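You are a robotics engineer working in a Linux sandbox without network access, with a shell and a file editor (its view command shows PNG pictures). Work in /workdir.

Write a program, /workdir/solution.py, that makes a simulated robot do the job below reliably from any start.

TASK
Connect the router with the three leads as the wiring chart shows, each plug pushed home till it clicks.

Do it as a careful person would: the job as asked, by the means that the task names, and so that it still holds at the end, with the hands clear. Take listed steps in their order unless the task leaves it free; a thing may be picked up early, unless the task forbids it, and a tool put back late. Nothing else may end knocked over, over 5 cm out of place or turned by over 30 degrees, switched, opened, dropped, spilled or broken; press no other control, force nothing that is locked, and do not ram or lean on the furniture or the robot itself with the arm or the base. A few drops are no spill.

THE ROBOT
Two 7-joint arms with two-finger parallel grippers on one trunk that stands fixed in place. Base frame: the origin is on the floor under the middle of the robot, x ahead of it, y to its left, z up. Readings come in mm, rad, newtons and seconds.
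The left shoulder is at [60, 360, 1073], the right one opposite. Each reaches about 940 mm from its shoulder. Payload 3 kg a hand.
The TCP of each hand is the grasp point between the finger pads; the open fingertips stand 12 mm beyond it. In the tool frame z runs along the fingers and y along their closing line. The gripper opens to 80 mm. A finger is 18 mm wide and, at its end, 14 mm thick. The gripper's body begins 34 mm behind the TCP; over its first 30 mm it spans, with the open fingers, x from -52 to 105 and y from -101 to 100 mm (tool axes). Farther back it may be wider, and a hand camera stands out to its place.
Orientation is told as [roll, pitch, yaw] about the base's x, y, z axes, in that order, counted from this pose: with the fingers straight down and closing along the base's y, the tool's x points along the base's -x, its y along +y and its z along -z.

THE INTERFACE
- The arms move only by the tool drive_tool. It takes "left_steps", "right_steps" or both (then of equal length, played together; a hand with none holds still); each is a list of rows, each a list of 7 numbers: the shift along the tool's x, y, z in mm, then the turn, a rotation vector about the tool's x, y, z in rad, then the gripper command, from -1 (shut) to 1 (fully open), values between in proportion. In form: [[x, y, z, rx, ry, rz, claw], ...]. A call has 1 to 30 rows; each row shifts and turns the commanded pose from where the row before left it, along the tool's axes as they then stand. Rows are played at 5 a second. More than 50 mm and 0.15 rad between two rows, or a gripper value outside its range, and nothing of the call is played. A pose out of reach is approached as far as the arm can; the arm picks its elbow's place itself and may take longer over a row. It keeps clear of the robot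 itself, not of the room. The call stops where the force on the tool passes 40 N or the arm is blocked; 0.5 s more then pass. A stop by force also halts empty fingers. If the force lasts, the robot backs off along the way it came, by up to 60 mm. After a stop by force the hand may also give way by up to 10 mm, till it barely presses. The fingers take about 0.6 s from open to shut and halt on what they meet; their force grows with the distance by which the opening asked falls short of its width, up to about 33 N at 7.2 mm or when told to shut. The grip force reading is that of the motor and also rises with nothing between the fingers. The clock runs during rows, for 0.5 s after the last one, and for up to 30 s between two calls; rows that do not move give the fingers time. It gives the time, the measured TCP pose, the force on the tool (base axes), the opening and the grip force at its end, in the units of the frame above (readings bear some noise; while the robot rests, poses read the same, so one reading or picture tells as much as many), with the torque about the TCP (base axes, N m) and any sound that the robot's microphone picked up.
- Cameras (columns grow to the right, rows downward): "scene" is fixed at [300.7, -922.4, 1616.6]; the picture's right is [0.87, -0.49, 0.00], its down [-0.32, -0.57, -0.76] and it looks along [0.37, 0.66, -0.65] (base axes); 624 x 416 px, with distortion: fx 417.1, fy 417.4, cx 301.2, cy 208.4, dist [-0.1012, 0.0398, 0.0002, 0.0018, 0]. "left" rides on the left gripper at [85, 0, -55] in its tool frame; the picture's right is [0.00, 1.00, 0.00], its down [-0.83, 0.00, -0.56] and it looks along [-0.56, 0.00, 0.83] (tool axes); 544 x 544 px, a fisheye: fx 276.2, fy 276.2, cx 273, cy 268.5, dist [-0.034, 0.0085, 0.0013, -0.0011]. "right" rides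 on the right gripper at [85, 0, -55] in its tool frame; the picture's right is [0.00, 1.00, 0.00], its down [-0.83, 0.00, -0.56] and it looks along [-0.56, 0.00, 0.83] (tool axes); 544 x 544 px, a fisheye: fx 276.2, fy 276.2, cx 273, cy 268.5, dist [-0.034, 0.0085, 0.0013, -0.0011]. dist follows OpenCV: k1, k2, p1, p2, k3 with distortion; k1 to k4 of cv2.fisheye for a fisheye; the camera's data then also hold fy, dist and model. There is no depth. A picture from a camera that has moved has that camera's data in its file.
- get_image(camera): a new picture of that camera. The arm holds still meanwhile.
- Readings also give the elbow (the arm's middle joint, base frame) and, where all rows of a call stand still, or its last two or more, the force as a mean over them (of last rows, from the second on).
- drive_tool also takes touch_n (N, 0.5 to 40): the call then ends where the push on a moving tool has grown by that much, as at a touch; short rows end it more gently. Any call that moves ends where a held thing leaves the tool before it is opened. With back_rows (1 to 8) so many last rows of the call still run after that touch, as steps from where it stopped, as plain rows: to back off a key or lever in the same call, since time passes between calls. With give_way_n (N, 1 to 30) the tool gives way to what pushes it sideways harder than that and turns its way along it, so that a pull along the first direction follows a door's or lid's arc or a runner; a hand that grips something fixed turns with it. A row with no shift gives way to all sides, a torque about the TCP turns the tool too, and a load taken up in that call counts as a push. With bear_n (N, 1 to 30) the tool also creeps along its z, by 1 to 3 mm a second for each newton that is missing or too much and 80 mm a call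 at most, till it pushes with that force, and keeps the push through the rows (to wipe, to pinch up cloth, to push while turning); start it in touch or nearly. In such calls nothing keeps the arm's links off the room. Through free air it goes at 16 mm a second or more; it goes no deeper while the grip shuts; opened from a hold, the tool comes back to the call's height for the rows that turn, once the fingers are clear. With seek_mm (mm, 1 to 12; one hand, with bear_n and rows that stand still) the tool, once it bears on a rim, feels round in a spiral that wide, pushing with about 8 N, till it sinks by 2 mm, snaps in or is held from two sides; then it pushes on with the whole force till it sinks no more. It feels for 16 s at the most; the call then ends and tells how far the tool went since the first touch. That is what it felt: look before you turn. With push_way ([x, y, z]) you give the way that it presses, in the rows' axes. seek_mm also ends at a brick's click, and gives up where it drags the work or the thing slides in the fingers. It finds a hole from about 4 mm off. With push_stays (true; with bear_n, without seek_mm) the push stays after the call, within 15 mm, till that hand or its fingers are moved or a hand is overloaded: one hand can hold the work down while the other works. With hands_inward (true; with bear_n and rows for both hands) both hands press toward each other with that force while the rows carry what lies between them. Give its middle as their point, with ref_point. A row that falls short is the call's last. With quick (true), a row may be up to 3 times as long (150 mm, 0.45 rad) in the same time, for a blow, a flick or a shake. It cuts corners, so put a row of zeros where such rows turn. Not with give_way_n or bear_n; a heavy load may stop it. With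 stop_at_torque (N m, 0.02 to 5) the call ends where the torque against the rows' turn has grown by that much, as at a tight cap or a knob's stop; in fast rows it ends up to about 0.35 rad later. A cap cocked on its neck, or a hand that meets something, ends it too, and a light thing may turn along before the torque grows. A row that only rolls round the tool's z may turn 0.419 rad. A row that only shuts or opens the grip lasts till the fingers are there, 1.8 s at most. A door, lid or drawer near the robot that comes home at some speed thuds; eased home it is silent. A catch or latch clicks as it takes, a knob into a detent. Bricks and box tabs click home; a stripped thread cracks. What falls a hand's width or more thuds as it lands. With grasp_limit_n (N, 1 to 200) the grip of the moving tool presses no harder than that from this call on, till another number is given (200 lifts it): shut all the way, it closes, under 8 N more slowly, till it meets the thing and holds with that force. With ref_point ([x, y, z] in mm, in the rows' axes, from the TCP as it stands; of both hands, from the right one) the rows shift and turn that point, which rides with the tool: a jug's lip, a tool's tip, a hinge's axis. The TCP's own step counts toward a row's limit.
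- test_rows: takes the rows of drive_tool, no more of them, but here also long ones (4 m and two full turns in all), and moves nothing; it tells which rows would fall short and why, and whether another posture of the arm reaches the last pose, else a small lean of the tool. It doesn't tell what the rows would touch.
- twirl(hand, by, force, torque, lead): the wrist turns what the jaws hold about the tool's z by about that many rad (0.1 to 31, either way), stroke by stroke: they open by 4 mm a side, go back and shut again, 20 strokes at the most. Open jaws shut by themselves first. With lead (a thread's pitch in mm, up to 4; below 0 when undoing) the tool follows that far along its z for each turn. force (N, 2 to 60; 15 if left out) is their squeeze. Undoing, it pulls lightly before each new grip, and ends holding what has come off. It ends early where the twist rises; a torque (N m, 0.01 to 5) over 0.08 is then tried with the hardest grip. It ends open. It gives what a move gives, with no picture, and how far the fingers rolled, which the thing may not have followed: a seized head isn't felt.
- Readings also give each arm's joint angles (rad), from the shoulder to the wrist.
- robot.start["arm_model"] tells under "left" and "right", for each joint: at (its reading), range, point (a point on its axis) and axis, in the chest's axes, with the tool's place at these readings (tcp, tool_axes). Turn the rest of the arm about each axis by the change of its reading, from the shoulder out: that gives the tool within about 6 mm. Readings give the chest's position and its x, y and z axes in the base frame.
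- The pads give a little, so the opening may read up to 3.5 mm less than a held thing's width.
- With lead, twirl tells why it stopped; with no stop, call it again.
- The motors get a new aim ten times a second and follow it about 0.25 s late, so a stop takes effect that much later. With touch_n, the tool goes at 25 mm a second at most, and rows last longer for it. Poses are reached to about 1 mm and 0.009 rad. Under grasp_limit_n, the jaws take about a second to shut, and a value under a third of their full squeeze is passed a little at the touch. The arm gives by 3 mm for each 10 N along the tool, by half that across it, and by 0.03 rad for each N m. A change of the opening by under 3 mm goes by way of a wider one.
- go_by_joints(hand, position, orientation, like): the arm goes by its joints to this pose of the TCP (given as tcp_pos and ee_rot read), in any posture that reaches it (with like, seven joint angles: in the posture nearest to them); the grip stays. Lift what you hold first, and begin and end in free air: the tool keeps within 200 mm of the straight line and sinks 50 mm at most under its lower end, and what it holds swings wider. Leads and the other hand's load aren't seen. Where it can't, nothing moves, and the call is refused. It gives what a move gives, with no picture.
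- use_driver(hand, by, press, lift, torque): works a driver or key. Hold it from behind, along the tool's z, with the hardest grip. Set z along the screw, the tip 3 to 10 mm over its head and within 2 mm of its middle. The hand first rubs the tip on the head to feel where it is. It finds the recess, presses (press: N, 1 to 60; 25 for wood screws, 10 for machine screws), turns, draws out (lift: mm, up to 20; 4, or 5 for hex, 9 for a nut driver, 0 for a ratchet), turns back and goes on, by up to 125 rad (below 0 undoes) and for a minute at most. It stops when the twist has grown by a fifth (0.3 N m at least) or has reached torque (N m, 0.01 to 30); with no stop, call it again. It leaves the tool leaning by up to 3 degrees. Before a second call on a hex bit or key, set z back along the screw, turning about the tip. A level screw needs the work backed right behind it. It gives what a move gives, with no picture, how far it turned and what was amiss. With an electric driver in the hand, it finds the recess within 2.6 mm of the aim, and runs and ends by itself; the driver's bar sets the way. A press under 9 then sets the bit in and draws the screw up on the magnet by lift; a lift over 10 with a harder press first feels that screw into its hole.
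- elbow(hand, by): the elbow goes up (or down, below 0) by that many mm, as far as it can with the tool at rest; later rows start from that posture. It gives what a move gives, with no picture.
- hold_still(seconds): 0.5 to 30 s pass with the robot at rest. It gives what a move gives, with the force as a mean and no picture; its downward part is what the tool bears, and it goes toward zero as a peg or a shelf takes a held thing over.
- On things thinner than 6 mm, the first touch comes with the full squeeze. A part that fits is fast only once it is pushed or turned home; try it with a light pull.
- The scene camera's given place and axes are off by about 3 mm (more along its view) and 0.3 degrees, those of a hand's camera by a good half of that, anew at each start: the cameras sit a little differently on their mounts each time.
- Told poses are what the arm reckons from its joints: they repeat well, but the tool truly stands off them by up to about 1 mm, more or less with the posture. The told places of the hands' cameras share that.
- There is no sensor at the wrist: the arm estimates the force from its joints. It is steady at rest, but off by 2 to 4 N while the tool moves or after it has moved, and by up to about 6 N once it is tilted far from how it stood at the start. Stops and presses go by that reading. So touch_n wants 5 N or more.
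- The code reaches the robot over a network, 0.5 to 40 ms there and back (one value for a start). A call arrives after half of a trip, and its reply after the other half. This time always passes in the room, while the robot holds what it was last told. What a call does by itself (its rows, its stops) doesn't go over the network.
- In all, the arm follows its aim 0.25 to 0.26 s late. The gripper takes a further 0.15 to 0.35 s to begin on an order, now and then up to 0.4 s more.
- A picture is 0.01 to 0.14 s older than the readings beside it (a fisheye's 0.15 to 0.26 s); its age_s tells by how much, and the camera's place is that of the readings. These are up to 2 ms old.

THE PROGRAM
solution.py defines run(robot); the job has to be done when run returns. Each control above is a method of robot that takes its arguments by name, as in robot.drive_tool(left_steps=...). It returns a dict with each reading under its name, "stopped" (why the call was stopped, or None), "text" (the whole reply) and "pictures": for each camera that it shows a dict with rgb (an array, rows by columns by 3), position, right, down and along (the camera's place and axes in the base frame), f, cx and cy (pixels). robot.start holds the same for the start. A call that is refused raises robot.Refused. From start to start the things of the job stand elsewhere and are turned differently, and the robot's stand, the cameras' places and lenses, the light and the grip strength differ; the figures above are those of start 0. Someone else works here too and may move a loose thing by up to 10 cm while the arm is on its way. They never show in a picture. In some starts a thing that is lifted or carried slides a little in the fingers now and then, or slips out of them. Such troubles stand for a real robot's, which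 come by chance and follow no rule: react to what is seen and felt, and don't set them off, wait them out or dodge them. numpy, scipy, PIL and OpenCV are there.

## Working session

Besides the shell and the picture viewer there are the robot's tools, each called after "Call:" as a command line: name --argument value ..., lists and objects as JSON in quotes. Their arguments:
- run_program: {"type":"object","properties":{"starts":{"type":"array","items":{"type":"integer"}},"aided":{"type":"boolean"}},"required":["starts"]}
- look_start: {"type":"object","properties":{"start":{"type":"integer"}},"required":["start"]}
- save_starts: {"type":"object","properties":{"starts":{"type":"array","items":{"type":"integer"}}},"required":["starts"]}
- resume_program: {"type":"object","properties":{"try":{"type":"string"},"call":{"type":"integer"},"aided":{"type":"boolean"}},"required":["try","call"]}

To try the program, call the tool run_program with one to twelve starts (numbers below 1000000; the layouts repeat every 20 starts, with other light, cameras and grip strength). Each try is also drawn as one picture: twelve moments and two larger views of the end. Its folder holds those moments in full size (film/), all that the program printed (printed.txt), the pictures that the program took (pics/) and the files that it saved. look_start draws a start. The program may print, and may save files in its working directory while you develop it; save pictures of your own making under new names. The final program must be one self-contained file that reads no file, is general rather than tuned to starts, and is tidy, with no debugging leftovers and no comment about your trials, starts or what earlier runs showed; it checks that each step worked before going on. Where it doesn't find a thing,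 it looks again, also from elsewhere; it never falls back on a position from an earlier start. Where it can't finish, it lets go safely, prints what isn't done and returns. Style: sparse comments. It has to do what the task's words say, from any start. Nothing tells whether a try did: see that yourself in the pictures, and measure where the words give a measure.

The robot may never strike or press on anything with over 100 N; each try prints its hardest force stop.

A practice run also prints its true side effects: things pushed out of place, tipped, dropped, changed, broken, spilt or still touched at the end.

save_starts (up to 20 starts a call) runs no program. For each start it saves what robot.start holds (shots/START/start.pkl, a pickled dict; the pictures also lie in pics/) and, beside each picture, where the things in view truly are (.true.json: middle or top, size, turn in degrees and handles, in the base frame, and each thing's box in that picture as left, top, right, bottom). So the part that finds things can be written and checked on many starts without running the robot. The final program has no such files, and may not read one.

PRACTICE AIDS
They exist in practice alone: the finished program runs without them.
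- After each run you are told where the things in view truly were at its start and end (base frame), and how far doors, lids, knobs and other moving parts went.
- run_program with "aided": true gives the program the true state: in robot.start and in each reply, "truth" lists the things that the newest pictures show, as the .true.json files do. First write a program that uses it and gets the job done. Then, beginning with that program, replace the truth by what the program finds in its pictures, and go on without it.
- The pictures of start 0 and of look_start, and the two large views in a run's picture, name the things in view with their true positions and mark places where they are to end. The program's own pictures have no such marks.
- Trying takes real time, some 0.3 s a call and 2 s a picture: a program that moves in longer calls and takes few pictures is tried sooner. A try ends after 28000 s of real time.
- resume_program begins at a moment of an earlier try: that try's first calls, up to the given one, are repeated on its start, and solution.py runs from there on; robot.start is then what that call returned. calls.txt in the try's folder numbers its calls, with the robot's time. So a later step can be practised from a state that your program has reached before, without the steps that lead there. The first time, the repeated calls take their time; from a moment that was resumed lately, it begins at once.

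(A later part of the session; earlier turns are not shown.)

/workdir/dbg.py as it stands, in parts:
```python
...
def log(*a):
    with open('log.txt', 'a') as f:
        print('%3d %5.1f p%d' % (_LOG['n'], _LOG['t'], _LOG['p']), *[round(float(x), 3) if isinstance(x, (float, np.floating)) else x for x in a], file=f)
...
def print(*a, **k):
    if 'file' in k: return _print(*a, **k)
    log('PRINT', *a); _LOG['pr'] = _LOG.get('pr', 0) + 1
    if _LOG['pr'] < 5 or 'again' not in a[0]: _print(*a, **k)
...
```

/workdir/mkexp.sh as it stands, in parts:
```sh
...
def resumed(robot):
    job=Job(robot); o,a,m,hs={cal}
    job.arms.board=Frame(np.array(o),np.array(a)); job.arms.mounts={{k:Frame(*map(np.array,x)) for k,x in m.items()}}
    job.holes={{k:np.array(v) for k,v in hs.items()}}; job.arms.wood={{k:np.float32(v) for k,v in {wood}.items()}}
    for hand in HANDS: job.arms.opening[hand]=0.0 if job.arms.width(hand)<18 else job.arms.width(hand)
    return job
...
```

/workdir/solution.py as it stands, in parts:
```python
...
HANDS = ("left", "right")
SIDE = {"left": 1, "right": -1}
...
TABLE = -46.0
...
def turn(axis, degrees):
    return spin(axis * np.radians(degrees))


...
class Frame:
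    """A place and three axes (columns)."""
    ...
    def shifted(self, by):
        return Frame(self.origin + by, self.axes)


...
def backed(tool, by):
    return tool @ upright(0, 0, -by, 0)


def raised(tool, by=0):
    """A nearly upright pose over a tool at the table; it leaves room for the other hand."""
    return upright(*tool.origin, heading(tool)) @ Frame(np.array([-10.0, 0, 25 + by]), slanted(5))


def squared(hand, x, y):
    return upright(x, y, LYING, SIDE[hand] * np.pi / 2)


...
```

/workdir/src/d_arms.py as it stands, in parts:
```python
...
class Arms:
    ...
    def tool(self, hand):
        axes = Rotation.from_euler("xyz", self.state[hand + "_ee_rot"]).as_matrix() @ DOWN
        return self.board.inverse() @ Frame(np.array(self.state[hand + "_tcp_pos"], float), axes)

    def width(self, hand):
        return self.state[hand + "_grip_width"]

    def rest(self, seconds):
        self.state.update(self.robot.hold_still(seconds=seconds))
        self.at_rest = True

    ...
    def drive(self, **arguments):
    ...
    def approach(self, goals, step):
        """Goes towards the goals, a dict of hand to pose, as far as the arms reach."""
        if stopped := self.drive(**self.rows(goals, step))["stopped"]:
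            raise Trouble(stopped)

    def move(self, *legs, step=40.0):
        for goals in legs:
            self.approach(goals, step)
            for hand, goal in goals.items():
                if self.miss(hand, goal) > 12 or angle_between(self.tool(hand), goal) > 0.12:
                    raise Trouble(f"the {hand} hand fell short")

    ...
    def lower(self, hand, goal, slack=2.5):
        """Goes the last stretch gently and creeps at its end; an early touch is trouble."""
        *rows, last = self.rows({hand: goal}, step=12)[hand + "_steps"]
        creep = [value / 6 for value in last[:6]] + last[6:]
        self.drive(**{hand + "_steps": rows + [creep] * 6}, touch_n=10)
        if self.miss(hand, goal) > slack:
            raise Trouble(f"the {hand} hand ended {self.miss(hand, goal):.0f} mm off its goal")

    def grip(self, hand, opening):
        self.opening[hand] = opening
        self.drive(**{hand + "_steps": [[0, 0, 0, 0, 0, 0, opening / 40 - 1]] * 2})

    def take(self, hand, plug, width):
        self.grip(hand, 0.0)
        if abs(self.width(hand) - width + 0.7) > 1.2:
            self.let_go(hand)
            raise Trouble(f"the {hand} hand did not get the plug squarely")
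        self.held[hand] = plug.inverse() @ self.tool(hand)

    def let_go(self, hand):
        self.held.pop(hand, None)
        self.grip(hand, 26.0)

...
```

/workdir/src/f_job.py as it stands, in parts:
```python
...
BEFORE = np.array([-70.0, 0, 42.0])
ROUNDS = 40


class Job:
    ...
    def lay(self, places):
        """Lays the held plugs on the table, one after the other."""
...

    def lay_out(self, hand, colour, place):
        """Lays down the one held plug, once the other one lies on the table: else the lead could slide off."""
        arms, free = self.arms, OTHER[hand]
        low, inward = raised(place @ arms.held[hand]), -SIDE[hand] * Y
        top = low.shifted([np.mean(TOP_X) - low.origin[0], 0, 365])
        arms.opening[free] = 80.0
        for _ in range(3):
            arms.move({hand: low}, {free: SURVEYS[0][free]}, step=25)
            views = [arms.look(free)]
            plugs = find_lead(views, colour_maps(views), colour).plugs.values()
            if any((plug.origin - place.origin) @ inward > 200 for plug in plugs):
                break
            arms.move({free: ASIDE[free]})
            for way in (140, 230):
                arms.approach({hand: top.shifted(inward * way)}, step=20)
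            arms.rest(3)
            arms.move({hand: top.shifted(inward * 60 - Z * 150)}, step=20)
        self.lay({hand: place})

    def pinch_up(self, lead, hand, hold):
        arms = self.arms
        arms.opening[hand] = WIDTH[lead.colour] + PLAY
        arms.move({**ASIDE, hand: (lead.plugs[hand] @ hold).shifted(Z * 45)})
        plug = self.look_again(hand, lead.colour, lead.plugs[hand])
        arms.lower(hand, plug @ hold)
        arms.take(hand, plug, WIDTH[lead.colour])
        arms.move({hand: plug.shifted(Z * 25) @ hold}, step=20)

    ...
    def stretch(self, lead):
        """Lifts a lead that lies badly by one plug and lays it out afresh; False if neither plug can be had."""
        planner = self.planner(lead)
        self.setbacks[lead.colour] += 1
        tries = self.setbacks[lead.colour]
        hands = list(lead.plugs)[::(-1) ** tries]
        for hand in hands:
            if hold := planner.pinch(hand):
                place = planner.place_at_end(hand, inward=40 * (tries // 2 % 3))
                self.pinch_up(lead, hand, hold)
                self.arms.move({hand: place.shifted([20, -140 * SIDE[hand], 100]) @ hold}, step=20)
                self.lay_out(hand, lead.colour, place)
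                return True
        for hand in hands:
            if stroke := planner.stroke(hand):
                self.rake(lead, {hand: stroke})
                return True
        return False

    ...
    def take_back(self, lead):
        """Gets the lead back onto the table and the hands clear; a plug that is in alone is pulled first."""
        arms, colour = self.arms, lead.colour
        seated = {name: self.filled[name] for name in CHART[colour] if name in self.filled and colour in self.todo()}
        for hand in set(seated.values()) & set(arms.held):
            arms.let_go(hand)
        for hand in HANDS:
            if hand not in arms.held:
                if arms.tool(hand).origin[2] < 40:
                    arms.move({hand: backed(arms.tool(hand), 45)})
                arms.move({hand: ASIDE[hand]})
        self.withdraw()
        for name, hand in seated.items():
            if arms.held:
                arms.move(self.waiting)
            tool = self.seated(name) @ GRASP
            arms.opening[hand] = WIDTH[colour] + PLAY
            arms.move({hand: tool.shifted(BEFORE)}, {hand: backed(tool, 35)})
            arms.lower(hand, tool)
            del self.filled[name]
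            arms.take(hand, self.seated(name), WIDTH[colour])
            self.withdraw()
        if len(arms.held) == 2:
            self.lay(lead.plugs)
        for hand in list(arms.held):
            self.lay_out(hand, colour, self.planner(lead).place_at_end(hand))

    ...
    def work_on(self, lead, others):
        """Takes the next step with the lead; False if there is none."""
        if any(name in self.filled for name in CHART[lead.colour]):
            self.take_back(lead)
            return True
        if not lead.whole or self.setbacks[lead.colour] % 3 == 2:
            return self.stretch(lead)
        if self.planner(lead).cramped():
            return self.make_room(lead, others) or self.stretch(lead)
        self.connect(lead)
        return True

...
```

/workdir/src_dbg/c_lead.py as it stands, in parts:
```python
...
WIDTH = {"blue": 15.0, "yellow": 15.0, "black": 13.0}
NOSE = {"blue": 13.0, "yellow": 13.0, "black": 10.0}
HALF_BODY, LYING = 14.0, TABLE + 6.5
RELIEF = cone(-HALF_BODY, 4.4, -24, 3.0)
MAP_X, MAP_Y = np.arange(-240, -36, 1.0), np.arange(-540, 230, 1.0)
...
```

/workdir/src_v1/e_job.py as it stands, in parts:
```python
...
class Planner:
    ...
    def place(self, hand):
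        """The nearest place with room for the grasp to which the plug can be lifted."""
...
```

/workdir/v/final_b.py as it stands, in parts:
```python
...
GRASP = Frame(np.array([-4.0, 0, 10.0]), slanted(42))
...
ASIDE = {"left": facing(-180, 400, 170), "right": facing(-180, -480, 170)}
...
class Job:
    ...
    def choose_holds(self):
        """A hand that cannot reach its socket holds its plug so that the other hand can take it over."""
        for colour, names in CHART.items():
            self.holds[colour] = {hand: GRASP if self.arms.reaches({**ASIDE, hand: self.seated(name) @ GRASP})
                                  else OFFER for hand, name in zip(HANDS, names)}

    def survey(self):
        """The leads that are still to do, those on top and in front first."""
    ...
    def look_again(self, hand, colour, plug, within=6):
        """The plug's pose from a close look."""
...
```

Call:
resume_program --try "runs/030_start132" --call 298 --aided true

```text
start 132: the program ran to its end; ended at 500 s after 66 calls; force stops 0; side effects: none; picture: runs/032_start132/film.png
truly, at the start (base frame, mm): blue lead middle [717.0, 12.0, 803.0]; blue plug middle [717.0, 204.0, 806.0], turned 0.0 degrees; blue plug middle [718.0, -181.0, 806.0], turned -180.0 degrees; yellow lead middle [656.0, -15.0, 803.0]; yellow plug middle [671.0, 177.0, 806.0], turned -4.0 degrees; yellow plug middle [640.0, -207.0, 806.0], turned 175.0 degrees; black lead middle [611.0, -114.0, 803.0]; black plug middle [594.0, 76.0, 806.0], turned 5.0 degrees; black plug middle [627.0, -304.0, 806.0], turned -175.0 degrees
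truly, at the end (base frame, mm): blue lead middle [672.0, 22.0, 807.0]; blue plug middle [704.0, -165.0, 809.0], turned -74.0 degrees; blue plug middle [619.0, 203.0, 809.0], turned 91.0 degrees; yellow lead middle [789.0, -62.0, 955.0]; yellow plug middle [784.0, 37.0, 859.0], turned 89.0 degrees; yellow plug middle [783.0, -142.0, 859.0], turned 90.0 degrees; black lead middle [790.0, -155.0, 955.0]; black plug middle [783.0, -58.0, 860.0], turned 90.0 degrees; black plug middle [783.0, -235.0, 860.0], turned 90.0 degrees; remote control middle [720.0, -400.0, 809.0], turned 160.0 degrees; folded blue t-shirt middle [652.0, 509.0, 771.0], turned -89.0 degrees; folded blue t-shirt middle [655.0, 513.0, 750.0], turned -91.0 degrees; wiring chart middle [884.0, -555.0, 933.0], turned -90.0 degrees; top sideboard drawer middle [712.0, -450.0, 630.0], slid to 0.0 (shut 0.0, open 308.0)
truly, parts that move: yellow spray button slides from 0 (shut) to 5 (open) mm: -0 at the start, -0 to -0 on the way, -0 at the end; top sideboard drawer slides from 0 (shut) to 308 (open) mm: 0 at the start, 0 to 0 on the way, 0 at the end; left sideboard door turns from 0 (shut) to 108 (open) degrees: 0 at the start, 0 to 0 on the way, 0 at the end
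```

```bash
cd /workdir && cp v/final_b.py solution.py; d=$(ls -d runs/*_start132 | tail -1); echo $d; grep -v "\.truth\|\.test\|\.hold_" $d/log.txt | cut -c1-220; ls $d/pics/*.png | sed 's#.*/##' | tr '\n' ' '
```

```text
runs/032_start132
  7 430.7 p0    .drive  l [673.0, 167.0, 976.8] w79.6 F[-0.8, 0.2, -1.1] r [672.6, -212.6, 976.7] w80.1 F[0.4, -0.1, 2.1]  
 11 433.8 p2    .drive  l [658.6, 27.6, 996.2] w79.6 F[-0.3, 1.0, -1.7] r [658.0, -331.0, 995.7] w80.1 F[-0.3, -0.5, 1.0]  
 15 437.2 p4    .drive  l [606.8, 145.8, 864.2] w22.9 F[0.7, 0.3, -1.1] r [602.6, -440.8, 1015.7] w80.1 F[0.5, -0.1, -0.2]  
 18 441.5 p5    .drive {'touch_n': 10} l [609.1, 143.9, 819.0] w22.9 F[-0.3, 0.4, 0.3]  
 19 442.9 p5    .drive  l [609.1, 143.9, 819.0] w12.2 F[-0.9, 0.5, -0.2]  
 20 443.8 p5    .drive  l [609.1, 144.8, 843.5] w12.2 F[0.8, -0.6, 0.0]  
 21 445.7 p5    .drive  l [639.1, 57.9, 919.2] w12.2 F[0.2, 1.5, -1.7]  
 22 447.7 p5    .drive  l [618.4, 187.4, 843.7] w12.2 F[0.3, 0.0, -1.1]  
 23 450.2 p5    .drive  r [673.5, -213.0, 975.8] w80.1 F[-0.7, -1.2, 0.4]  
 26 453.8 p6    .drive  r [603.4, -442.0, 1016.2] w80.1 F[-0.8, 0.4, -0.3]  
 27 458.4 p6    .drive  l [656.2, 49.1, 1209.2] w12.2 F[0.8, 0.3, -2.3]  
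 28 460.1 p6    .drive  l [655.4, -25.4, 1209.0] w12.2 F[1.3, 0.9, 0.1]  
 28 460.1 p6 SHORT left hand out of reach, approached as far as the arm can: row 5 (row 5: the arm is stretched; short by 18.0 mm and 0.0 rad)
 30 466.5 p6    .drive  l [655.2, 127.9, 1059.7] w12.2 F[0.2, -0.6, -0.1]  
 31 469.0 p6    .drive  l [619.5, 187.4, 843.7] w12.2 F[1.3, -0.2, -1.2]  
 32 471.6 p6    .drive  r [671.9, -212.0, 975.7] w80.1 F[0.9, -0.2, 0.2]  
 36 474.7 p8 out right [([700.0, -159.0, 809.0], -87.0, 95, [799.0, 819.0]), ([620.0, 193.0, 834.0], 86.0, 86, [824.0, 843.0])]
 37 474.7 p9 out left [([700.0, -159.0, 809.0], -87.0, 95, [799.0, 819.0]), ([620.0, 193.0, 834.0], 86.0, 86, [824.0, 843.0])]
 38 476.3 p9    .drive  l [618.6, 178.1, 929.1] w12.2 F[1.0, -1.0, -1.7]  
 40 477.6 p10 up right [([703.0, -160.0, 807.0], -130.0, 90, [800.0, 815.0]), ([619.0, 182.0, 919.0], 90.0, 81, [908.0, 931.0])]
 41 477.6 p11 up left [([703.0, -160.0, 807.0], -130.0, 90, [800.0, 815.0]), ([619.0, 182.0, 919.0], 90.0, 81, [908.0, 931.0])]
 42 479.8 p11    .drive  l [610.7, 177.8, 924.9] w12.2 F[-1.3, 0.4, -1.3]  
 44 481.2 p12 roll45 right [([703.0, -159.0, 807.0], 9.0, 90, [800.0, 815.0]), ([619.0, 182.0, 918.0], 167.0, 84, [905.0, 931.0])]
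 45 481.2 p13 roll45 left [([703.0, -159.0, 807.0], 9.0, 90, [800.0, 815.0]), ([619.0, 182.0, 918.0], 167.0, 84, [905.0, 931.0])]
 46 482.6 p13    .drive  l [607.2, 178.0, 921.2] w12.2 F[-3.8, 1.2, -1.6]  
 48 483.9 p14 roll70 right [([691.0, -162.0, 808.0], 11.0, 90, [800.0, 815.0]), ([617.0, 183.0, 917.0], 170.0, 87, [907.0, 927.0])]
 49 483.9 p15 roll70 left [([691.0, -162.0, 808.0], 11.0, 90, [800.0, 815.0]), ([617.0, 183.0, 917.0], 170.0, 87, [907.0, 927.0])]
 50 485.1 p15    .drive  l [607.4, 177.6, 917.2] w12.2 F[-3.0, 1.3, -1.3]  
 52 486.5 p16 roll90 right [([690.0, -162.0, 806.0], 9.0, 90, [800.0, 813.0]), ([618.0, 182.0, 917.0], 171.0, 90, [910.0, 923.0])]
 53 486.5 p17 roll90 left [([690.0, -162.0, 806.0], 9.0, 90, [800.0, 813.0]), ([618.0, 182.0, 917.0], 171.0, 90, [910.0, 923.0])]
 54 489.8 p17    .drive  l [618.9, 177.3, 928.9] w12.2 F[-0.3, -0.1, -0.9]  
 56 491.1 p18 back right [([704.0, -160.0, 807.0], -118.0, 90, [800.0, 815.0]), ([619.0, 182.0, 918.0], 95.0, 85, [908.0, 928.0])]
 57 491.1 p19 back left [([704.0, -160.0, 807.0], -118.0, 90, [800.0, 815.0]), ([619.0, 182.0, 918.0], 95.0, 85, [908.0, 928.0])]
 58 492.7 p19    .drive  l [618.3, 187.6, 844.0] w12.2 F[1.3, -0.9, -1.1]  
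 59 493.4 p19    .drive  l [618.9, 197.4, 827.6] w12.2 F[0.1, -0.9, -0.6]  
 60 495.2 p19    .drive {'touch_n': 10} l [619.1, 198.3, 819.5] w12.2 F[-0.7, 0.9, -0.9]  
 61 496.5 p19    .drive  l [619.1, 198.3, 819.5] w26.3 F[0.0, 0.6, -1.1]  
 62 497.2 p19    .drive  l [619.3, 197.5, 836.4] w26.3 F[0.2, 0.0, -1.1]  
 63 498.3 p19    .drive  l [618.9, 187.1, 894.6] w26.3 F[1.4, 0.2, -1.2]  
 65 499.6 p20 laid right [([704.0, -165.0, 809.0], -74.0, 95, [799.0, 818.0]), ([619.0, 203.0, 809.0], 91.0, 83, [798.0, 820.0])]
 66 499.6 p21 laid left [([704.0, -165.0, 809.0], -74.0, 95, [799.0, 818.0]), ([619.0, 203.0, 809.0], 91.0, 83, [798.0, 820.0])]
350_left.png 351_right.png 354_left.png 355_right.png 358_left.png 367_right.png 376_right.png 379_right.png 380_left.png 383_right.png 384_left.png 387_right.png 388_left.png 391_right.png 392_left.png 395_right.png 396_left.png 399_right.png 400_left.png 408_right.png 410_left.png 
```

```bash
cd /workdir && python3 - <<'E'
def sub(p,*pairs):
    s=open(p).read()
    for old,new in pairs:
        assert s.count(old)==1,old
        s=s.replace(old,new)
    open(p,'w').write(s)
sub('src/c_lead.py',('HALF_BODY, LYING = 14.0, TABLE + 6.5\n','HALF_BODY, THICKNESS = 14.0, 13.0\nLYING = TABLE + THICKNESS / 2\n'))
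sub('src/d_arms.py',('''    def take(self, hand, plug, width):
        self.grip(hand, 0.0)
        if abs(self.width(hand) - width + 0.7) > 1.2:
''','''    def spans(self, hand, width):
        return abs(self.width(hand) - width + 0.7) <= 1.2

    def take(self, hand, plug, *widths):
        self.grip(hand, 0.0)
        if not any(self.spans(hand, width) for width in widths):
'''))
sub('src/f_job.py',
('ROUNDS = 40\n','ROUNDS, PATIENCE = 40, 16\n'),
('''    def lay_out(self, hand, colour, place):
''','''    def tip_over(self, hand, place):
        """Rolls a lead that lay on its edge onto its flat side; the palm dips past the table's front."""
        arms = self.arms
        spot = squared(hand, -175, place.origin[1]).shifted(Z * 36)
        level, over, release = (Frame(spot.origin, turn(Y, -angle) @ spot.axes) @ arms.held[hand]
                                for angle in (0, 90, 65))
        arms.move({hand: level.shifted(Z * 75)}, {hand: over.shifted(Z * 75)}, {hand: release.shifted(Z * 30)}, step=20)
        arms.lower(hand, release, slack=8)
        arms.let_go(hand)
        arms.move({hand: level}, {hand: raised(level, 30)})

    def lay_out(self, hand, colour, place, on_edge=False):
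'''),
('''            arms.move({hand: top.shifted(inward * 60 - Z * 150)}, step=20)
        self.lay({hand: place})
''','''            arms.move({hand: top.shifted(inward * 60 - Z * 150)}, step=20)
        if on_edge:
            self.tip_over(hand, place)
        else:
            self.lay({hand: place})
'''),
('''        arms.lower(hand, plug @ hold)
        arms.take(hand, plug, WIDTH[lead.colour])
''','''        arms.lower(hand, plug @ hold)
        arms.take(hand, plug, WIDTH[lead.colour], THICKNESS)
'''),
('''                self.pinch_up(lead, hand, hold)
                self.arms.move({hand: place.shifted([20, -140 * SIDE[hand], 100]) @ hold}, step=20)
                self.lay_out(hand, lead.colour, place)
''','''                self.pinch_up(lead, hand, hold)
                on_edge = not self.arms.spans(hand, WIDTH[lead.colour])
                self.arms.move({hand: place.shifted([20, -140 * SIDE[hand], 100]) @ hold}, step=20)
                self.lay_out(hand, lead.colour, place, on_edge)
'''),
('''        """Takes the next step with the lead; False if there is none."""
''','''        """Takes the next step with the lead; False if there is none."""
        if self.setbacks[lead.colour] > PATIENCE:
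            return False
'''))
E
sh build.sh final; awk 'length>120' solution.py | wc -l
cat > e7.py <<'E'
def run(robot):
    job=resumed(robot)
    job.filled={'LAN 1':'left','media LAN':'right','POWER':'left','OUT':'right'}
    job.locate_sockets=lambda: None
    tip=job.tip_over
    def tip2(hand,place):
        log('TIP',hand,job.arms.held[hand].axes[0]); tip(hand,place)
        job.arms.rest(0.8)
        for cam in HANDS:
            t=robot.get_image(camera=cam).get('truth'); t=t['things'] if isinstance(t,dict) else t
            log('TIPPED',[(x['centre'],x['yaw'],x['tilt'],x['foot_top_z']) for x in t if x['name']=='blue plug'])
    job.tip_over=tip2
    job.run()
E
sh mkexp.sh 030_start132 e7.py; tail -3 runs/032_start132/calls.txt
```

```text
1012 solution.py
0
362 499.6 s hold_still
363 499.7 s get_image
364 499.7 s get_image
```

Call:
resume_program --try "runs/030_start132" --call 298 --aided true

```text
start 132: the program ran to its end; ended at 1505 s after 599 calls; force stops 0; side effects: none; picture: runs/033_start132/film.png
truly, at the start (base frame, mm): blue lead middle [717.0, 12.0, 803.0]; blue plug middle [717.0, 204.0, 806.0], turned 0.0 degrees; blue plug middle [718.0, -181.0, 806.0], turned -180.0 degrees; yellow lead middle [656.0, -15.0, 803.0]; yellow plug middle [671.0, 177.0, 806.0], turned -4.0 degrees; yellow plug middle [640.0, -207.0, 806.0], turned 175.0 degrees; black lead middle [611.0, -114.0, 803.0]; black plug middle [594.0, 76.0, 806.0], turned 5.0 degrees; black plug middle [627.0, -304.0, 806.0], turned -175.0 degrees
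truly, at the end (base frame, mm): blue lead middle [574.0, 51.0, 804.0]; blue plug middle [636.0, -108.0, 809.0], turned -53.0 degrees; blue plug middle [614.0, 214.0, 810.0], turned -122.0 degrees; yellow lead middle [789.0, -62.0, 955.0]; yellow plug middle [784.0, 37.0, 859.0], turned 89.0 degrees; yellow plug middle [783.0, -142.0, 859.0], turned 90.0 degrees; black lead middle [790.0, -155.0, 955.0]; black plug middle [783.0, -58.0, 860.0], turned 90.0 degrees; black plug middle [783.0, -235.0, 860.0], turned 90.0 degrees; folded blue t-shirt middle [652.0, 509.0, 771.0], turned -89.0 degrees; remote control middle [720.0, -400.0, 809.0], turned 160.0 degrees; folded blue t-shirt middle [655.0, 513.0, 750.0], turned -91.0 degrees; top sideboard drawer middle [712.0, -450.0, 630.0], slid to 0.0 (shut 0.0, open 308.0)
truly, parts that move: yellow spray button slides from 0 (shut) to 5 (open) mm: -0 at the start, -0 to -0 on the way, -0 at the end; top sideboard drawer slides from 0 (shut) to 308 (open) mm: 0 at the start, 0 to 0 on the way, 0 at the end; left sideboard door turns from 0 (shut) to 108 (open) degrees: 0 at the start, 0 to 0 on the way, 0 at the end
Trying again: the blue plug did not click into modem LAN
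Trying again: the plug slipped out of the right hand
Trying again: there is no room to grasp the blue plug
Trying again: the blue plug did not click into modem LAN
Giving up: the hands did not get clear
Not done: the blue lead from modem LAN to WAN
```

```bash
cd /workdir && cp v/final_b.py solution.py; d=$(ls -d runs/*_start132 | tail -1); echo $d; grep -v "\.truth\|\.test\|\.hold_" $d/log.txt | grep -A11 "TIP \|PRINT" | cut -c1-200 | head -70; grep -c thud $d/log.txt
```

```text
runs/033_start132
 34 476.2 p7 TIP left [ 1.  0. -0.]
 35 478.5 p7    .drive  l [607.8, 198.2, 929.0] w12.2 F[1.9, -0.2, -1.4]  
 36 481.8 p7    .drive  l [596.6, 198.3, 917.8] w12.2 F[-4.7, 1.4, -1.5]  
 37 483.1 p7    .drive  l [597.0, 198.7, 877.8] w12.2 F[-3.3, 0.8, -1.7]  
 38 485.7 p7    .drive {'touch_n': 10} l [598.0, 198.6, 846.9] w12.2 F[-4.0, 0.6, -1.3]  
 39 487.0 p7    .drive  l [597.9, 198.6, 846.9] w26.3 F[-3.7, 1.0, -1.7]  
 40 490.4 p7    .drive  l [608.0, 198.2, 855.0] w26.3 F[-0.2, -0.9, -0.9]  
 41 491.4 p7    .drive  l [608.4, 188.3, 908.6] w26.3 F[0.0, -0.4, -1.9]  
 43 492.7 p8 TIPPED [([675.0, -167.0, 808.0], -6.0, 97, [799.0, 818.0]), ([609.0, 204.0, 813.0], 179.0, 108, [797.0, 828.0])]
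 44 492.7 p9 TIPPED [([675.0, -167.0, 808.0], -6.0, 97, [799.0, 818.0]), ([609.0, 204.0, 813.0], 179.0, 108, [797.0, 828.0])]
 45 495.7 p9    .drive  l [673.1, 167.4, 976.8] w80.1 F[1.1, -0.2, -0.9] r [673.6, -212.1, 976.2] w80.1 F[0.5, -0.2, 0.2]  
 49 500.6 p11    .drive  l [602.8, 436.8, 1016.1] w80.1 F[0.5, -0.7, -0.5] r [690.3, -153.7, 862.4] w0.0 F[-0.1, 0.8, 0.6]  
--
 94 596.1 p19 PRINT Trying again: the blue plug did not click into modem LAN
 95 597.4 p19    .drive  l [785.3, 169.5, 913.2] w14.3 F[-2.7, 0.6, -1.6]  
 96 598.5 p19    .drive  l [716.2, 168.9, 928.2] w14.3 F[-2.0, 0.2, -2.1]  
 97 602.0 p19    .drive  l [607.3, 187.6, 840.8] w14.3 F[1.4, -0.6, -1.5] r [611.8, -152.2, 842.3] w14.3 F[1.2, 0.9, 1.0]  
 98 603.5 p19    .drive  l [608.6, 199.0, 824.2] w14.3 F[1.0, 0.3, -3.1]  
 99 605.2 p19    .drive {'touch_n': 10} l [608.3, 198.0, 816.7] w14.3 F[0.8, 1.1, -2.7]  
100 606.6 p19    .drive  l [608.3, 198.1, 816.8] w26.5 F[0.3, -0.4, -3.0]  
101 607.3 p19    .drive  l [607.9, 198.2, 833.5] w26.5 F[0.7, -0.7, -2.4]  
102 608.8 p19    .drive  l [607.5, 186.7, 890.9] w26.5 F[0.6, -0.4, -0.7]  
103 610.4 p19    .drive  r [607.6, -160.9, 825.5] w14.3 F[1.2, -1.3, -1.6]  
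104 612.1 p19    .drive {'touch_n': 10} r [607.3, -161.0, 818.1] w14.3 F[0.8, -1.3, -0.8]  
105 613.4 p19    .drive  r [607.2, -160.5, 818.1] w26.3 F[0.6, -1.2, -0.8]  
--
129 644.6 p23 PRINT Trying again: the plug slipped out of the right hand
130 645.5 p23    .drive  r [618.4, -91.1, 923.5] w26.0 F[0.2, 0.1, 1.0]  
131 648.2 p23    .drive  r [602.0, -442.6, 1016.9] w26.0 F[0.3, -0.7, 0.2]  
132 651.3 p23    .drive  l [619.7, 184.9, 841.3] w14.3 F[2.9, -0.4, -0.1]  
133 653.9 p23    .drive  r [673.0, -211.3, 975.6] w80.1 F[1.3, 0.2, 0.4]  
136 656.4 p24    .drive  l [618.8, 183.7, 841.3] w14.3 F[0.1, -0.6, -2.3]  
137 657.9 p24    .drive  l [619.8, 194.9, 823.7] w14.3 F[1.1, 0.8, -2.3]  
138 659.6 p24    .drive {'touch_n': 10} l [619.3, 192.8, 817.3] w14.3 F[0.6, -1.0, -2.8]  
139 660.8 p24    .drive  l [619.3, 192.9, 817.4] w26.3 F[0.4, -1.1, -3.0]  
140 661.5 p24    .drive  l [618.9, 193.9, 833.2] w26.3 F[1.1, 0.1, -2.9]  
141 663.8 p24    .drive  l [619.4, 182.7, 891.5] w26.3 F[0.1, -0.2, -0.8]  
142 667.5 p24    .drive  l [673.6, 168.7, 976.0] w79.8 F[1.6, 1.2, -0.3] r [673.3, -213.2, 976.0] w80.1 F[-0.7, -1.2, 1.2]  
--
156 682.9 p28 PRINT Trying again: there is no room to grasp the blue plug
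157 684.2 p28    .drive  r [644.2, -141.7, 885.5] w25.5 F[-0.2, -0.5, -0.7]  
158 687.5 p28    .drive  r [603.5, -443.6, 1015.3] w25.5 F[0.3, 0.9, -0.2]  
159 688.4 p28    .drive  l [619.1, 183.1, 841.8] w14.3 F[0.2, -0.9, -2.1]  
160 691.0 p28    .drive  r [674.5, -212.2, 976.4] w80.1 F[-0.9, -1.4, 0.3]  
163 693.4 p29    .drive  l [619.3, 183.3, 840.4] w14.3 F[0.9, 0.1, -1.2]  
164 694.9 p29    .drive  l [619.7, 193.4, 824.6] w14.3 F[0.9, -1.8, -2.5]  
165 696.6 p29    .drive {'touch_n': 10} l [619.3, 193.5, 817.3] w14.3 F[0.1, 1.1, -1.2]  
166 697.8 p29    .drive  l [619.3, 193.5, 817.3] w26.3 F[0.9, 0.8, -1.9]  
167 698.5 p29    .drive  l [618.7, 193.7, 834.2] w26.3 F[1.2, 0.5, -1.8]  
168 700.0 p29    .drive  l [619.2, 182.3, 891.8] w26.3 F[0.9, -0.3, -1.8]  
169 703.0 p29    .drive  l [673.5, 168.6, 975.0] w80.1 F[1.5, -0.1, -1.8] r [673.7, -211.8, 975.9] w80.1 F[-0.2, -0.8, -0.1]  
--
228 808.1 p40 PRINT Trying again: the blue plug did not click into modem LAN
229 809.4 p40    .drive  l [781.3, 169.1, 911.8] w14.3 F[-2.8, 0.5, -3.2]  
230 811.1 p40    .drive  l [711.2, 167.8, 926.3] w14.3 F[-2.9, 0.6, -1.7]  
231 814.6 p40    .drive  l [606.3, 87.0, 840.9] w14.3 F[1.5, 0.0, -1.5] r [620.6, -260.4, 841.5] w14.3 F[0.9, -0.9, -0.2]  
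232 816.1 p40    .drive  l [602.8, 97.5, 823.9] w14.3 F[1.8, 0.8, -3.1]  
233 817.8 p40    .drive {'touch_n': 10} l [602.1, 96.4, 816.5] w14.3 F[1.3, 0.2, -2.1]  
234 819.2 p40    .drive  l [602.1, 96.4, 816.5] w26.3 F[1.3, 0.5, -1.9]  
235 819.9 p40    .drive  l [603.1, 95.9, 833.2] w26.3 F[2.8, 1.0, -3.9]  
236 821.4 p40    .drive  l [606.7, 87.6, 891.6] w26.3 F[1.6, 0.8, -1.0]  
237 823.1 p40    .drive  r [620.8, -270.9, 824.5] w14.3 F[2.1, -1.6, -1.0]  
238 824.8 p40    .drive {'touch_n': 10} r [620.3, -270.6, 817.3] w14.3 F[1.6, -1.0, -0.5]  
239 826.2 p40    .drive  r [620.4, -270.6, 817.5] w26.3 F[2.2, -1.6, -0.2]  
--
280 914.8 p47 PRINT Trying again: the blue plug did not click into modem LAN
281 916.2 p47    .drive  l [784.6, 168.7, 911.2] w14.3 F[-3.2, 0.6, -2.9]  
282 917.1 p47    .drive  l [714.7, 170.5, 926.3] w14.3 F[-2.3, 1.5, -1.8]  
283 919.8 p47    .drive  l [603.8, 83.7, 841.6] w14.3 F[0.4, -0.8, -2.5] r [619.7, -261.8, 841.9] w14.3 F[-0.1, -0.6, -0.2]  
284 921.4 p47    .drive  l [600.8, 94.5, 824.9] w14.3 F[1.5, 0.1, -2.7]  
0
```

```bash
cd /workdir && python3 - <<'E'
import re
for l in open('runs/033_start132/log.txt'):
    n=int(l[:3])
    if '.truth' in l:
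        if n<300: print(l[:15],l.split()[4],' '.join(re.findall(r'blu\[.*?\]y-?\d+t\d+',l)))
    elif 'bear_n' in l and n<100: print(l[:12],re.search(r'[lr] \[.*?\]',l).group(),l[l.find('STOP')+30:][:70].rstrip())
    elif 'PRINT' in l and 'click' not in l and n>290 or 'TIP ' in l: print(l[:130].rstrip())
E
echo; for d in runs/01[349]_* runs/022_*; do python3 - $d <<'E'
import re,sys
t=[]
for l in open(sys.argv[1]+'/log.txt'):
    if '.truth' in l:
        for m in re.finditer(r'(blu|yel|bla)\[(\d+), (-?\d+), (\d+)\]y-?\d+t(\d+)',l):
            if 885<int(m[4])<915 and int(m[5])<45: t.append(int(m[5]))
print(max(t,default=-1),end=' ')
E
done
```

```text
  9 431.7 p1    left blu[945, 173, 811]y163t81 blu[607, 147, 811]y-161t79
 10 431.7 p2    right blu[945, 173, 811]y163t81 blu[607, 147, 811]y-161t79
 13 435.9 p3    left blu[945, 173, 811]y163t81 blu[607, 147, 811]y-161t79
 14 435.9 p4    right blu[945, 173, 811]y163t81 blu[607, 147, 811]y-161t79
 17 440.2 p5    left blu[607, 147, 811]y-161t79
 25 454.1 p6    right blu[934, 124, 813]y-143t71 blu[620, 192, 836]y85t81
 34 476.2 p7    right blu[687, -160, 809]y-90t95 blu[619, 192, 837]y83t85
 34 476.2 p7 TIP left [ 1.  0. -0.]
 43 492.7 p8    left blu[675, -167, 808]y-6t97 blu[609, 204, 813]y179t108
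 44 492.7 p9    right blu[675, -167, 808]y-6t97 blu[609, 204, 813]y179t108
 47 496.7 p10   left blu[675, -167, 808]y-6t97 blu[609, 204, 813]y179t108
 48 496.7 p11   right blu[675, -167, 808]y-6t97 blu[609, 204, 813]y179t108
 51 501.6 p12   right blu[675, -167, 808]y-6t97 blu[609, 204, 813]y179t108
 58 513.1 p13   left blu[605, -166, 809]y-28t99 blu[609, 204, 813]y180t108
 59 513.1 p14   right blu[605, -166, 809]y-28t99 blu[609, 204, 813]y180t108
 62 519.0 p15   left blu[605, -166, 809]y-28t99 blu[609, 204, 813]y180t108
 70 528.3 p16   right blu[605, -173, 806]y-22t90 blu[609, 190, 834]y175t72
 79 541.1 p17   left blu[622, -84, 869]y-24t44 blu[778, 170, 898]y-88t19
 81 560.8 p1 l [769.6, 169.9, 878.2] r_n': 20, 'seek_mm': 6} l [769.6, 169.9, 878.2] w14.3 F[-0.6, -4.9, 7.
 85 563.5 p18   left blu[622, -84, 869]y-24t44 blu[772, 169, 899]y-89t20
 87 579.0 p1 l [769.2, 157.9, 878.2] r_n': 20, 'seek_mm': 6} l [769.2, 157.9, 878.2] w14.3 F[-1.6, 0.7, 5.4
 91 581.8 p19   left blu[622, -84, 869]y-24t44 blu[784, 169, 898]y-89t21
 93 595.2 p1 l [785.1, 169.4, 871.6] nd): it sank and bears again, or is held from two sides; the commanded
110 619.7 p20   left blu[606, -164, 809]y-28t99 blu[605, 202, 811]y-150t106
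111 619.7 p21   right blu[606, -164, 809]y-28t99 blu[605, 202, 811]y-150t106
114 624.4 p22   left blu[606, -164, 809]y-28t99 blu[605, 202, 811]y-150t106
122 633.7 p23   right blu[606, -166, 806]y-23t90 blu[613, 189, 833]y-148t69
135 654.9 p24   right blu[650, -166, 806]y6t90 blu[620, 187, 832]y-179t69
144 668.5 p25   left blu[651, -177, 808]y8t97 blu[615, 200, 811]y-173t106
145 668.5 p26   right blu[651, -177, 808]y8t97 blu[615, 200, 811]y-173t106
148 673.6 p27   left blu[651, -177, 808]y8t97 blu[615, 200, 811]y-173t106
156 682.9 p28   right blu[650, -181, 806]y2t90 blu[617, 187, 833]y-172t73
162 692.0 p29   right blu[650, -181, 806]y2t90 blu[619, 187, 833]y-180t74
171 704.0 p30   left blu[649, -178, 808]y2t97 blu[614, 202, 810]y-172t106
172 704.0 p31   right blu[649, -178, 808]y2t97 blu[614, 202, 810]y-172t106
175 708.9 p32   right blu[649, -178, 808]y2t97 blu[614, 202, 810]y-172t106
183 722.0 p33   left blu[619, -268, 834]y0t102 blu[601, 112, 811]y-164t105
192 733.1 p34   left blu[620, -276, 809]y-1t99 blu[600, 105, 811]y-163t106
193 733.1 p35   right blu[620, -276, 809]y-1t99 blu[600, 105, 811]y-163t106
196 738.0 p36   left blu[620, -276, 809]y-1t99 blu[600, 105, 811]y-163t106
204 747.4 p37   right blu[617, -273, 806]y-9t90 blu[603, 91, 833]y-160t69
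213 758.9 p38   left blu[621, -86, 870]y-25t44 blu[780, 170, 899]y-91t16
219 780.3 p39   left blu[621, -86, 870]y-24t44 blu[774, 170, 899]y-91t16
225 802.0 p40   left blu[621, -86, 870]y-24t44 blu[784, 169, 900]y-90t12
244 832.4 p41   left blu[620, -276, 809]y-4t99 blu[598, 102, 811]y-158t105
245 832.4 p42   right blu[620, -276, 809]y-4t99 blu[598, 102, 811]y-158t105
248 836.8 p43   left blu[620, -276, 809]y-4t99 blu[598, 102, 811]y-158t105
256 845.9 p44   right blu[618, -275, 806]y-10t90 blu[604, 89, 834]y-155t70
265 857.5 p45   left blu[621, -85, 869]y-24t44 blu[779, 168, 899]y-90t21
271 879.0 p46   left blu[621, -85, 869]y-24t44 blu[773, 168, 899]y-90t21
277 900.8 p47   left blu[621, -85, 869]y-24t44 blu[785, 169, 899]y-90t21
296 937.6 p48   left blu[619, -277, 809]y-8t99 blu[597, 99, 811]y-153t105
297 937.6 p49   right blu[619, -277, 809]y-8t99 blu[597, 99, 811]y-153t105
564 1452.7 p86 PRINT Trying again: the plug slipped out of the right hand
593 1500.0 p90 PRINT Trying again: the left hand did not get the plug squarely
594 1500.9 p90 PRINT Trying again: the left hand fell short
595 1501.6 p90 PRINT Trying again: the left hand fell short
596 1502.4 p90 PRINT Trying again: the left hand fell short
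597 1503.1 p90 PRINT Trying again: the left hand fell short
598 1503.8 p90 PRINT Trying again: the left hand fell short
599 1504.5 p90 PRINT Trying again: the left hand fell short
599 1504.5 p90 PRINT Giving up: the hands did not get clear
599 1504.5 p90 PRINT Not done: the blue lead from modem LAN to WAN

2 4 4 3 2 1 10 2 5 1 8 1 2 1 2 3 1 2 2 6 1 1 6 2 1 9 2 6 1 3 1 2 2 4 3 1 1 2 2 1 
```

```bash
cd /workdir && grep -v "\.hold_\|\.truth" runs/033_start132/log.txt | tail -27 | head -13 | cut -c1-250; cat > e8.py <<'E'
def run(robot):
    job=resumed(robot); arms=job.arms; job.choose_holds()
    job.filled={'LAN 1':'left','media LAN':'right','POWER':'left','OUT':'right'}
    lead=job.survey()[0]
    def tr(tag,hand):
        arms.rest(0.5)
        t=robot.get_image(camera=hand).get('truth'); t=t['things'] if isinstance(t,dict) else t
        log('TR',tag,hand,arms.width(hand),[(x['centre'],x['tilt']) for x in t if x['name']=='blue plug' and (x['centre'][1]>0)==(hand=='left')])
    for hand,up,lim in (('left',7,4),('left',9,4),('left',5,4),('left',7,8),('right',7,4),('right',9,4)):
        arms.opening[hand]=25
        arms.move({**ASIDE,hand:(lead.plugs[hand]@GRASP).shifted(Z*35)})
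        plug=job.look_again(hand,'blue',lead.plugs[hand],30); tool=plug@GRASP; lead.plugs[hand]=plug
        tr(f'lying {up} {lim}',hand)
        arms.lower(hand,tool.shifted(Z*up))
        arms.opening[hand]=0.0
        arms.drive(**{hand+'_steps':[[0,0,0,0,0,0,-1]]*2},grasp_limit_n=lim)
        arms.approach({hand:tool},step=2)
        arms.drive(**{hand+'_steps':[[0,0,0,0,0,0,-1]]*3},grasp_limit_n=200)
        arms.move({hand:tool.shifted(Z*20)},step=10); tr('lifted',hand)
        arms.lower(hand,tool.shifted(Z),slack=8); arms.let_go(hand); arms.move({hand:tool.shifted(Z*35)})
E
sh mkexp.sh 030_start132 e8.py; sed -n '352,356p' runs/033_start132/calls.txt
```

```text
583 1487.0 p87    .drive  l [673.3, 168.1, 976.1] w80.1 F[0.9, -1.6, -1.6] r [673.4, -211.6, 975.7] w80.1 F[0.3, -0.6, 0.4]  
587 1493.0 p89    .drive  l [613.8, 209.3, 851.9] w25.5 F[1.5, -0.3, -2.4] r [627.5, -94.2, 892.0] w80.1 F[0.0, 0.5, 1.1]  
590 1495.0 p90    .drive  l [614.5, 208.5, 834.9] w25.5 F[0.5, -1.1, -1.9]  
591 1497.1 p90    .drive {'touch_n': 10} l [613.7, 207.9, 815.9] w25.5 F[2.4, 0.1, -0.6]  
592 1498.4 p90    .drive  l [613.7, 208.2, 815.9] w12.5 F[1.4, -0.1, -2.4]  
593 1500.0 p90    .drive  l [613.7, 208.1, 815.9] w26.5 F[1.4, -0.3, -2.2]  
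593 1500.0 p90 PRINT Trying again: the left hand did not get the plug squarely
594 1500.9 p90    .drive  l [616.6, 186.7, 840.7] w26.5 F[0.3, 1.3, -3.2]  
594 1500.9 p90 SHORT left hand out of reach, approached as far as the arm can: row 2 (row 2: the arm would meet the other arm; short by 13.0 mm and 0.0 rad)
594 1500.9 p90 PRINT Trying again: the left hand fell short
595 1501.6 p90    .drive  l [616.6, 186.7, 840.7] w26.5 F[0.1, 0.4, -2.9]  
595 1501.6 p90 SHORT left hand out of reach, approached as far as the arm can: row 1 (row 1: the arm would meet the other arm; short by 23.0 mm and 0.0 rad)
595 1501.6 p90 PRINT Trying again: the left hand fell short
352 508.1 s drive_tool
353 509.1 s drive_tool
354 512.1 s drive_tool
355 513.1 s hold_still
356 513.1 s get_image
```

Call:
resume_program --try "runs/033_start132" --call 354 --aided true

```text
start 132: the program crashed; ended at 511 s after 1 calls; force stops 0; side effects: none; picture: runs/034_start132/film.png
truly, at the start (base frame, mm): blue lead middle [717.0, 12.0, 803.0]; blue plug middle [717.0, 204.0, 806.0], turned 0.0 degrees; blue plug middle [718.0, -181.0, 806.0], turned -180.0 degrees; yellow lead middle [656.0, -15.0, 803.0]; yellow plug middle [671.0, 177.0, 806.0], turned -4.0 degrees; yellow plug middle [640.0, -207.0, 806.0], turned 175.0 degrees; black lead middle [611.0, -114.0, 803.0]; black plug middle [594.0, 76.0, 806.0], turned 5.0 degrees; black plug middle [627.0, -304.0, 806.0], turned -175.0 degrees
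truly, at the end (base frame, mm): blue lead middle [657.0, 25.0, 804.0]; blue plug middle [678.0, -162.0, 809.0], turned -11.0 degrees; blue plug middle [606.0, 206.0, 811.0], turned -178.0 degrees; yellow lead middle [789.0, -62.0, 955.0]; yellow plug middle [784.0, 37.0, 859.0], turned 89.0 degrees; yellow plug middle [783.0, -143.0, 859.0], turned 90.0 degrees; black lead middle [790.0, -155.0, 955.0]; black plug middle [783.0, -58.0, 860.0], turned 90.0 degrees; black plug middle [783.0, -235.0, 860.0], turned 90.0 degrees; remote control middle [720.0, -400.0, 809.0], turned 160.0 degrees; folded blue t-shirt middle [652.0, 509.0, 771.0], turned -89.0 degrees; folded blue t-shirt middle [655.0, 513.0, 750.0], turned -91.0 degrees; wiring chart middle [884.0, -555.0, 933.0], turned -90.0 degrees; top sideboard drawer middle [712.0, -450.0, 630.0], slid to 0.0 (shut 0.0, open 308.0)
truly, parts that move: yellow spray button slides from 0 (shut) to 5 (open) mm: -0 at the start, -0 to -0 on the way, -0 at the end; top sideboard drawer slides from 0 (shut) to 308 (open) mm: 0 at the start, 0 to 0 on the way, 0 at the end; left sideboard door turns from 0 (shut) to 108 (open) degrees: 0 at the start, 0 to 0 on the way, 0 at the end
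Traceback (most recent call last):
  File "solution.py", line 1076, in run
    _run(_Spy(robot))
    ~~~~^^^^^^^^^^^^^
  File "solution.py", line 1025, in run
    job=resumed(robot); arms=job.arms; job.choose_holds()
                                       ~~~~~~~~~~~~~~~~^^
  File "solution.py", line 688, in choose_holds
    self.holds[colour] = {hand: GRASP if self.arms.reaches({**ASIDE, hand: self.seated(name) @ GRASP})
                                         ~~~~~~~~~~~~~~~~~^^^^^^^^^^^^^^^^^^^^^^^^^^^^^^^^^^^^^^^^^^^^
  File "solution.py", line 507, in reaches
    return "stretched" not in self.robot.test_rows(**self.rows(goals, step=60))["text"]
                              ~~~~~~~~~~~~~~~~~~~~^^^^^^^^^^^^^^^^^^^^^^^^^^^^^
  File "solution.py", line 1056, in call
    rep = fn(**kw); _LOG['n'] += 1; _LOG['t'] = rep.get('time', _LOG['t'])
Refused: 1.0025 is not a number from -1 to 1
```

```bash
cd /workdir && cp v/final_b.py solution.py; d=$(ls -d runs/*_start132 | tail -1); echo $d; grep " TR \|STOP" $d/log.txt | cut -c1-150; grep -m2 -A1 "grasp_limit" $d/log.txt | cut -c1-150
```

```text
runs/034_start132grep: runs/034_start132/log.txt: No such file or directory
grep: runs/034_start132/log.txt: No such file or directory
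```

```bash
cd /workdir && sed -i 's/else job.arms.width(hand)$/else min(80.0,job.arms.width(hand))/' mkexp.sh && python3 - <<'E'
p='src/f_job.py'; s=open(p).read()
old='''        for hand in HANDS:
            if hand not in arms.held:
                if arms.tool(hand).origin[2] < 40:
                    arms.move({hand: backed(arms.tool(hand), 45)})
'''
new='''        for hand in sorted(HANDS, key=lambda hand: -arms.tool(hand).origin[2]):
            if hand not in arms.held:
                if arms.tool(hand).origin[2] < 40:
                    arms.approach({hand: backed(arms.tool(hand), 45)}, step=40)
'''
assert s.count(old)==1
open(p,'w').write(s.replace(old,new))
E
sh mkexp.sh 030_start132 e8.py; grep -c "min(80.0" solution.py
```

```text
1
```

Call:
resume_program --try "runs/033_start132" --call 354 --aided true

```text
start 132: the program crashed; ended at 596 s after 76 calls; force stops 0; side effects: yellow lead b is still touched; picture: runs/035_start132/film.png
truly, at the start (base frame, mm): blue lead middle [717.0, 12.0, 803.0]; blue plug middle [717.0, 204.0, 806.0], turned 0.0 degrees; blue plug middle [718.0, -181.0, 806.0], turned -180.0 degrees; yellow lead middle [656.0, -15.0, 803.0]; yellow plug middle [671.0, 177.0, 806.0], turned -4.0 degrees; yellow plug middle [640.0, -207.0, 806.0], turned 175.0 degrees; black lead middle [611.0, -114.0, 803.0]; black plug middle [594.0, 76.0, 806.0], turned 5.0 degrees; black plug middle [627.0, -304.0, 806.0], turned -175.0 degrees
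truly, at the end (base frame, mm): blue lead middle [650.0, 22.0, 804.0]; blue plug middle [680.0, -166.0, 808.0], turned -4.0 degrees; blue plug middle [609.0, 204.0, 813.0], turned 176.0 degrees; yellow lead middle [791.0, -63.0, 955.0]; yellow plug middle [784.0, -143.0, 859.0], turned 90.0 degrees; black lead middle [792.0, -155.0, 955.0]; black plug middle [783.0, -235.0, 860.0], turned 90.0 degrees; remote control middle [720.0, -400.0, 809.0], turned 160.0 degrees; folded blue t-shirt middle [652.0, 509.0, 771.0], turned -89.0 degrees; folded blue t-shirt middle [655.0, 513.0, 750.0], turned -91.0 degrees; soap pump leaflet middle [878.0, 588.0, 873.0], turned -90.0 degrees; top sideboard drawer middle [712.0, -450.0, 630.0], slid to 0.0 (shut 0.0, open 308.0); wiring chart middle [884.0, -555.0, 933.0], turned -90.0 degrees
truly, parts that move: top sideboard drawer slides from 0 (shut) to 308 (open) mm: 0 at the start, 0 to 0 on the way, 0 at the end; yellow spray button slides from 0 (shut) to 5 (open) mm: -0 at the start, -0 to -0 on the way, -0 at the end
Traceback (most recent call last):
  File "solution.py", line 1076, in run
    _run(_Spy(robot))
    ~~~~^^^^^^^^^^^^^
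  File "solution.py", line 1037, in run
    arms.lower(hand,tool.shifted(Z*up))
    ~~~~~~~~~~^^^^^^^^^^^^^^^^^^^^^^^^^
  File "solution.py", line 477, in lower
    raise Trouble(f"the {hand} hand ended {self.miss(hand, goal):.0f} mm off its goal")
<run_path>.Trouble: the right hand ended 25 mm off its goal
```

```bash
cd /workdir && cp v/final_b.py solution.py; d=$(ls -d runs/*_start132 | tail -1); echo $d; grep " TR \|STOP" $d/log.txt | cut -c1-150; grep -m2 -A1 "grasp_limit" $d/log.txt | cut -c1-150
```

```text
runs/035_start132
 15 520.0 p4 TR lying 7 4 left 25.2 [([606.0, 206.0, 811.0], 105)]
 22 530.0 p5 TR lifted left 14.3 [([606.0, 207.0, 829.0], 100)]
 30 537.9 p7 TR lying 9 4 left 25.2 [([607.0, 206.0, 813.0], 108)]
 37 548.2 p8 TR lifted left 14.3 [([607.0, 206.0, 826.0], 101)]
 45 556.4 p10 TR lying 5 4 left 25.2 [([608.0, 205.0, 813.0], 108)]
 52 566.4 p11 TR lifted left 14.3 [([608.0, 205.0, 826.0], 104)]
 60 574.3 p13 TR lying 7 8 left 25.2 [([609.0, 204.0, 813.0], 108)]
 67 583.7 p14 TR lifted left 14.3 [([609.0, 205.0, 824.0], 103)]
 75 594.3 p16 TR lying 7 4 right 25.5 [([680.0, -166.0, 808.0], 97)]
 76 595.6 p16    .drive {'touch_n': 10} r [680.8, -155.4, 848.5] w25.5 F[0.2, 0.8, 0.1] STOP stopped in row 2 (right hand): the force on the tool chan
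 17 525.3 p4    .drive {'grasp_limit_n': 4} l [605.8, 199.5, 823.6] w15.3 F[1.0, -0.1, -3.3]  
 18 526.6 p4    .drive  l [605.9, 199.4, 816.5] w15.1 F[-0.8, 0.9, 0.5]  
 19 527.8 p4    .drive {'grasp_limit_n': 200} l [605.8, 199.3, 816.5] w14.3 F[0.4, -0.5, -2.2]  
 20 528.9 p4    .drive  l [606.0, 199.8, 836.8] w14.3 F[0.8, 1.2, -3.4]  
```

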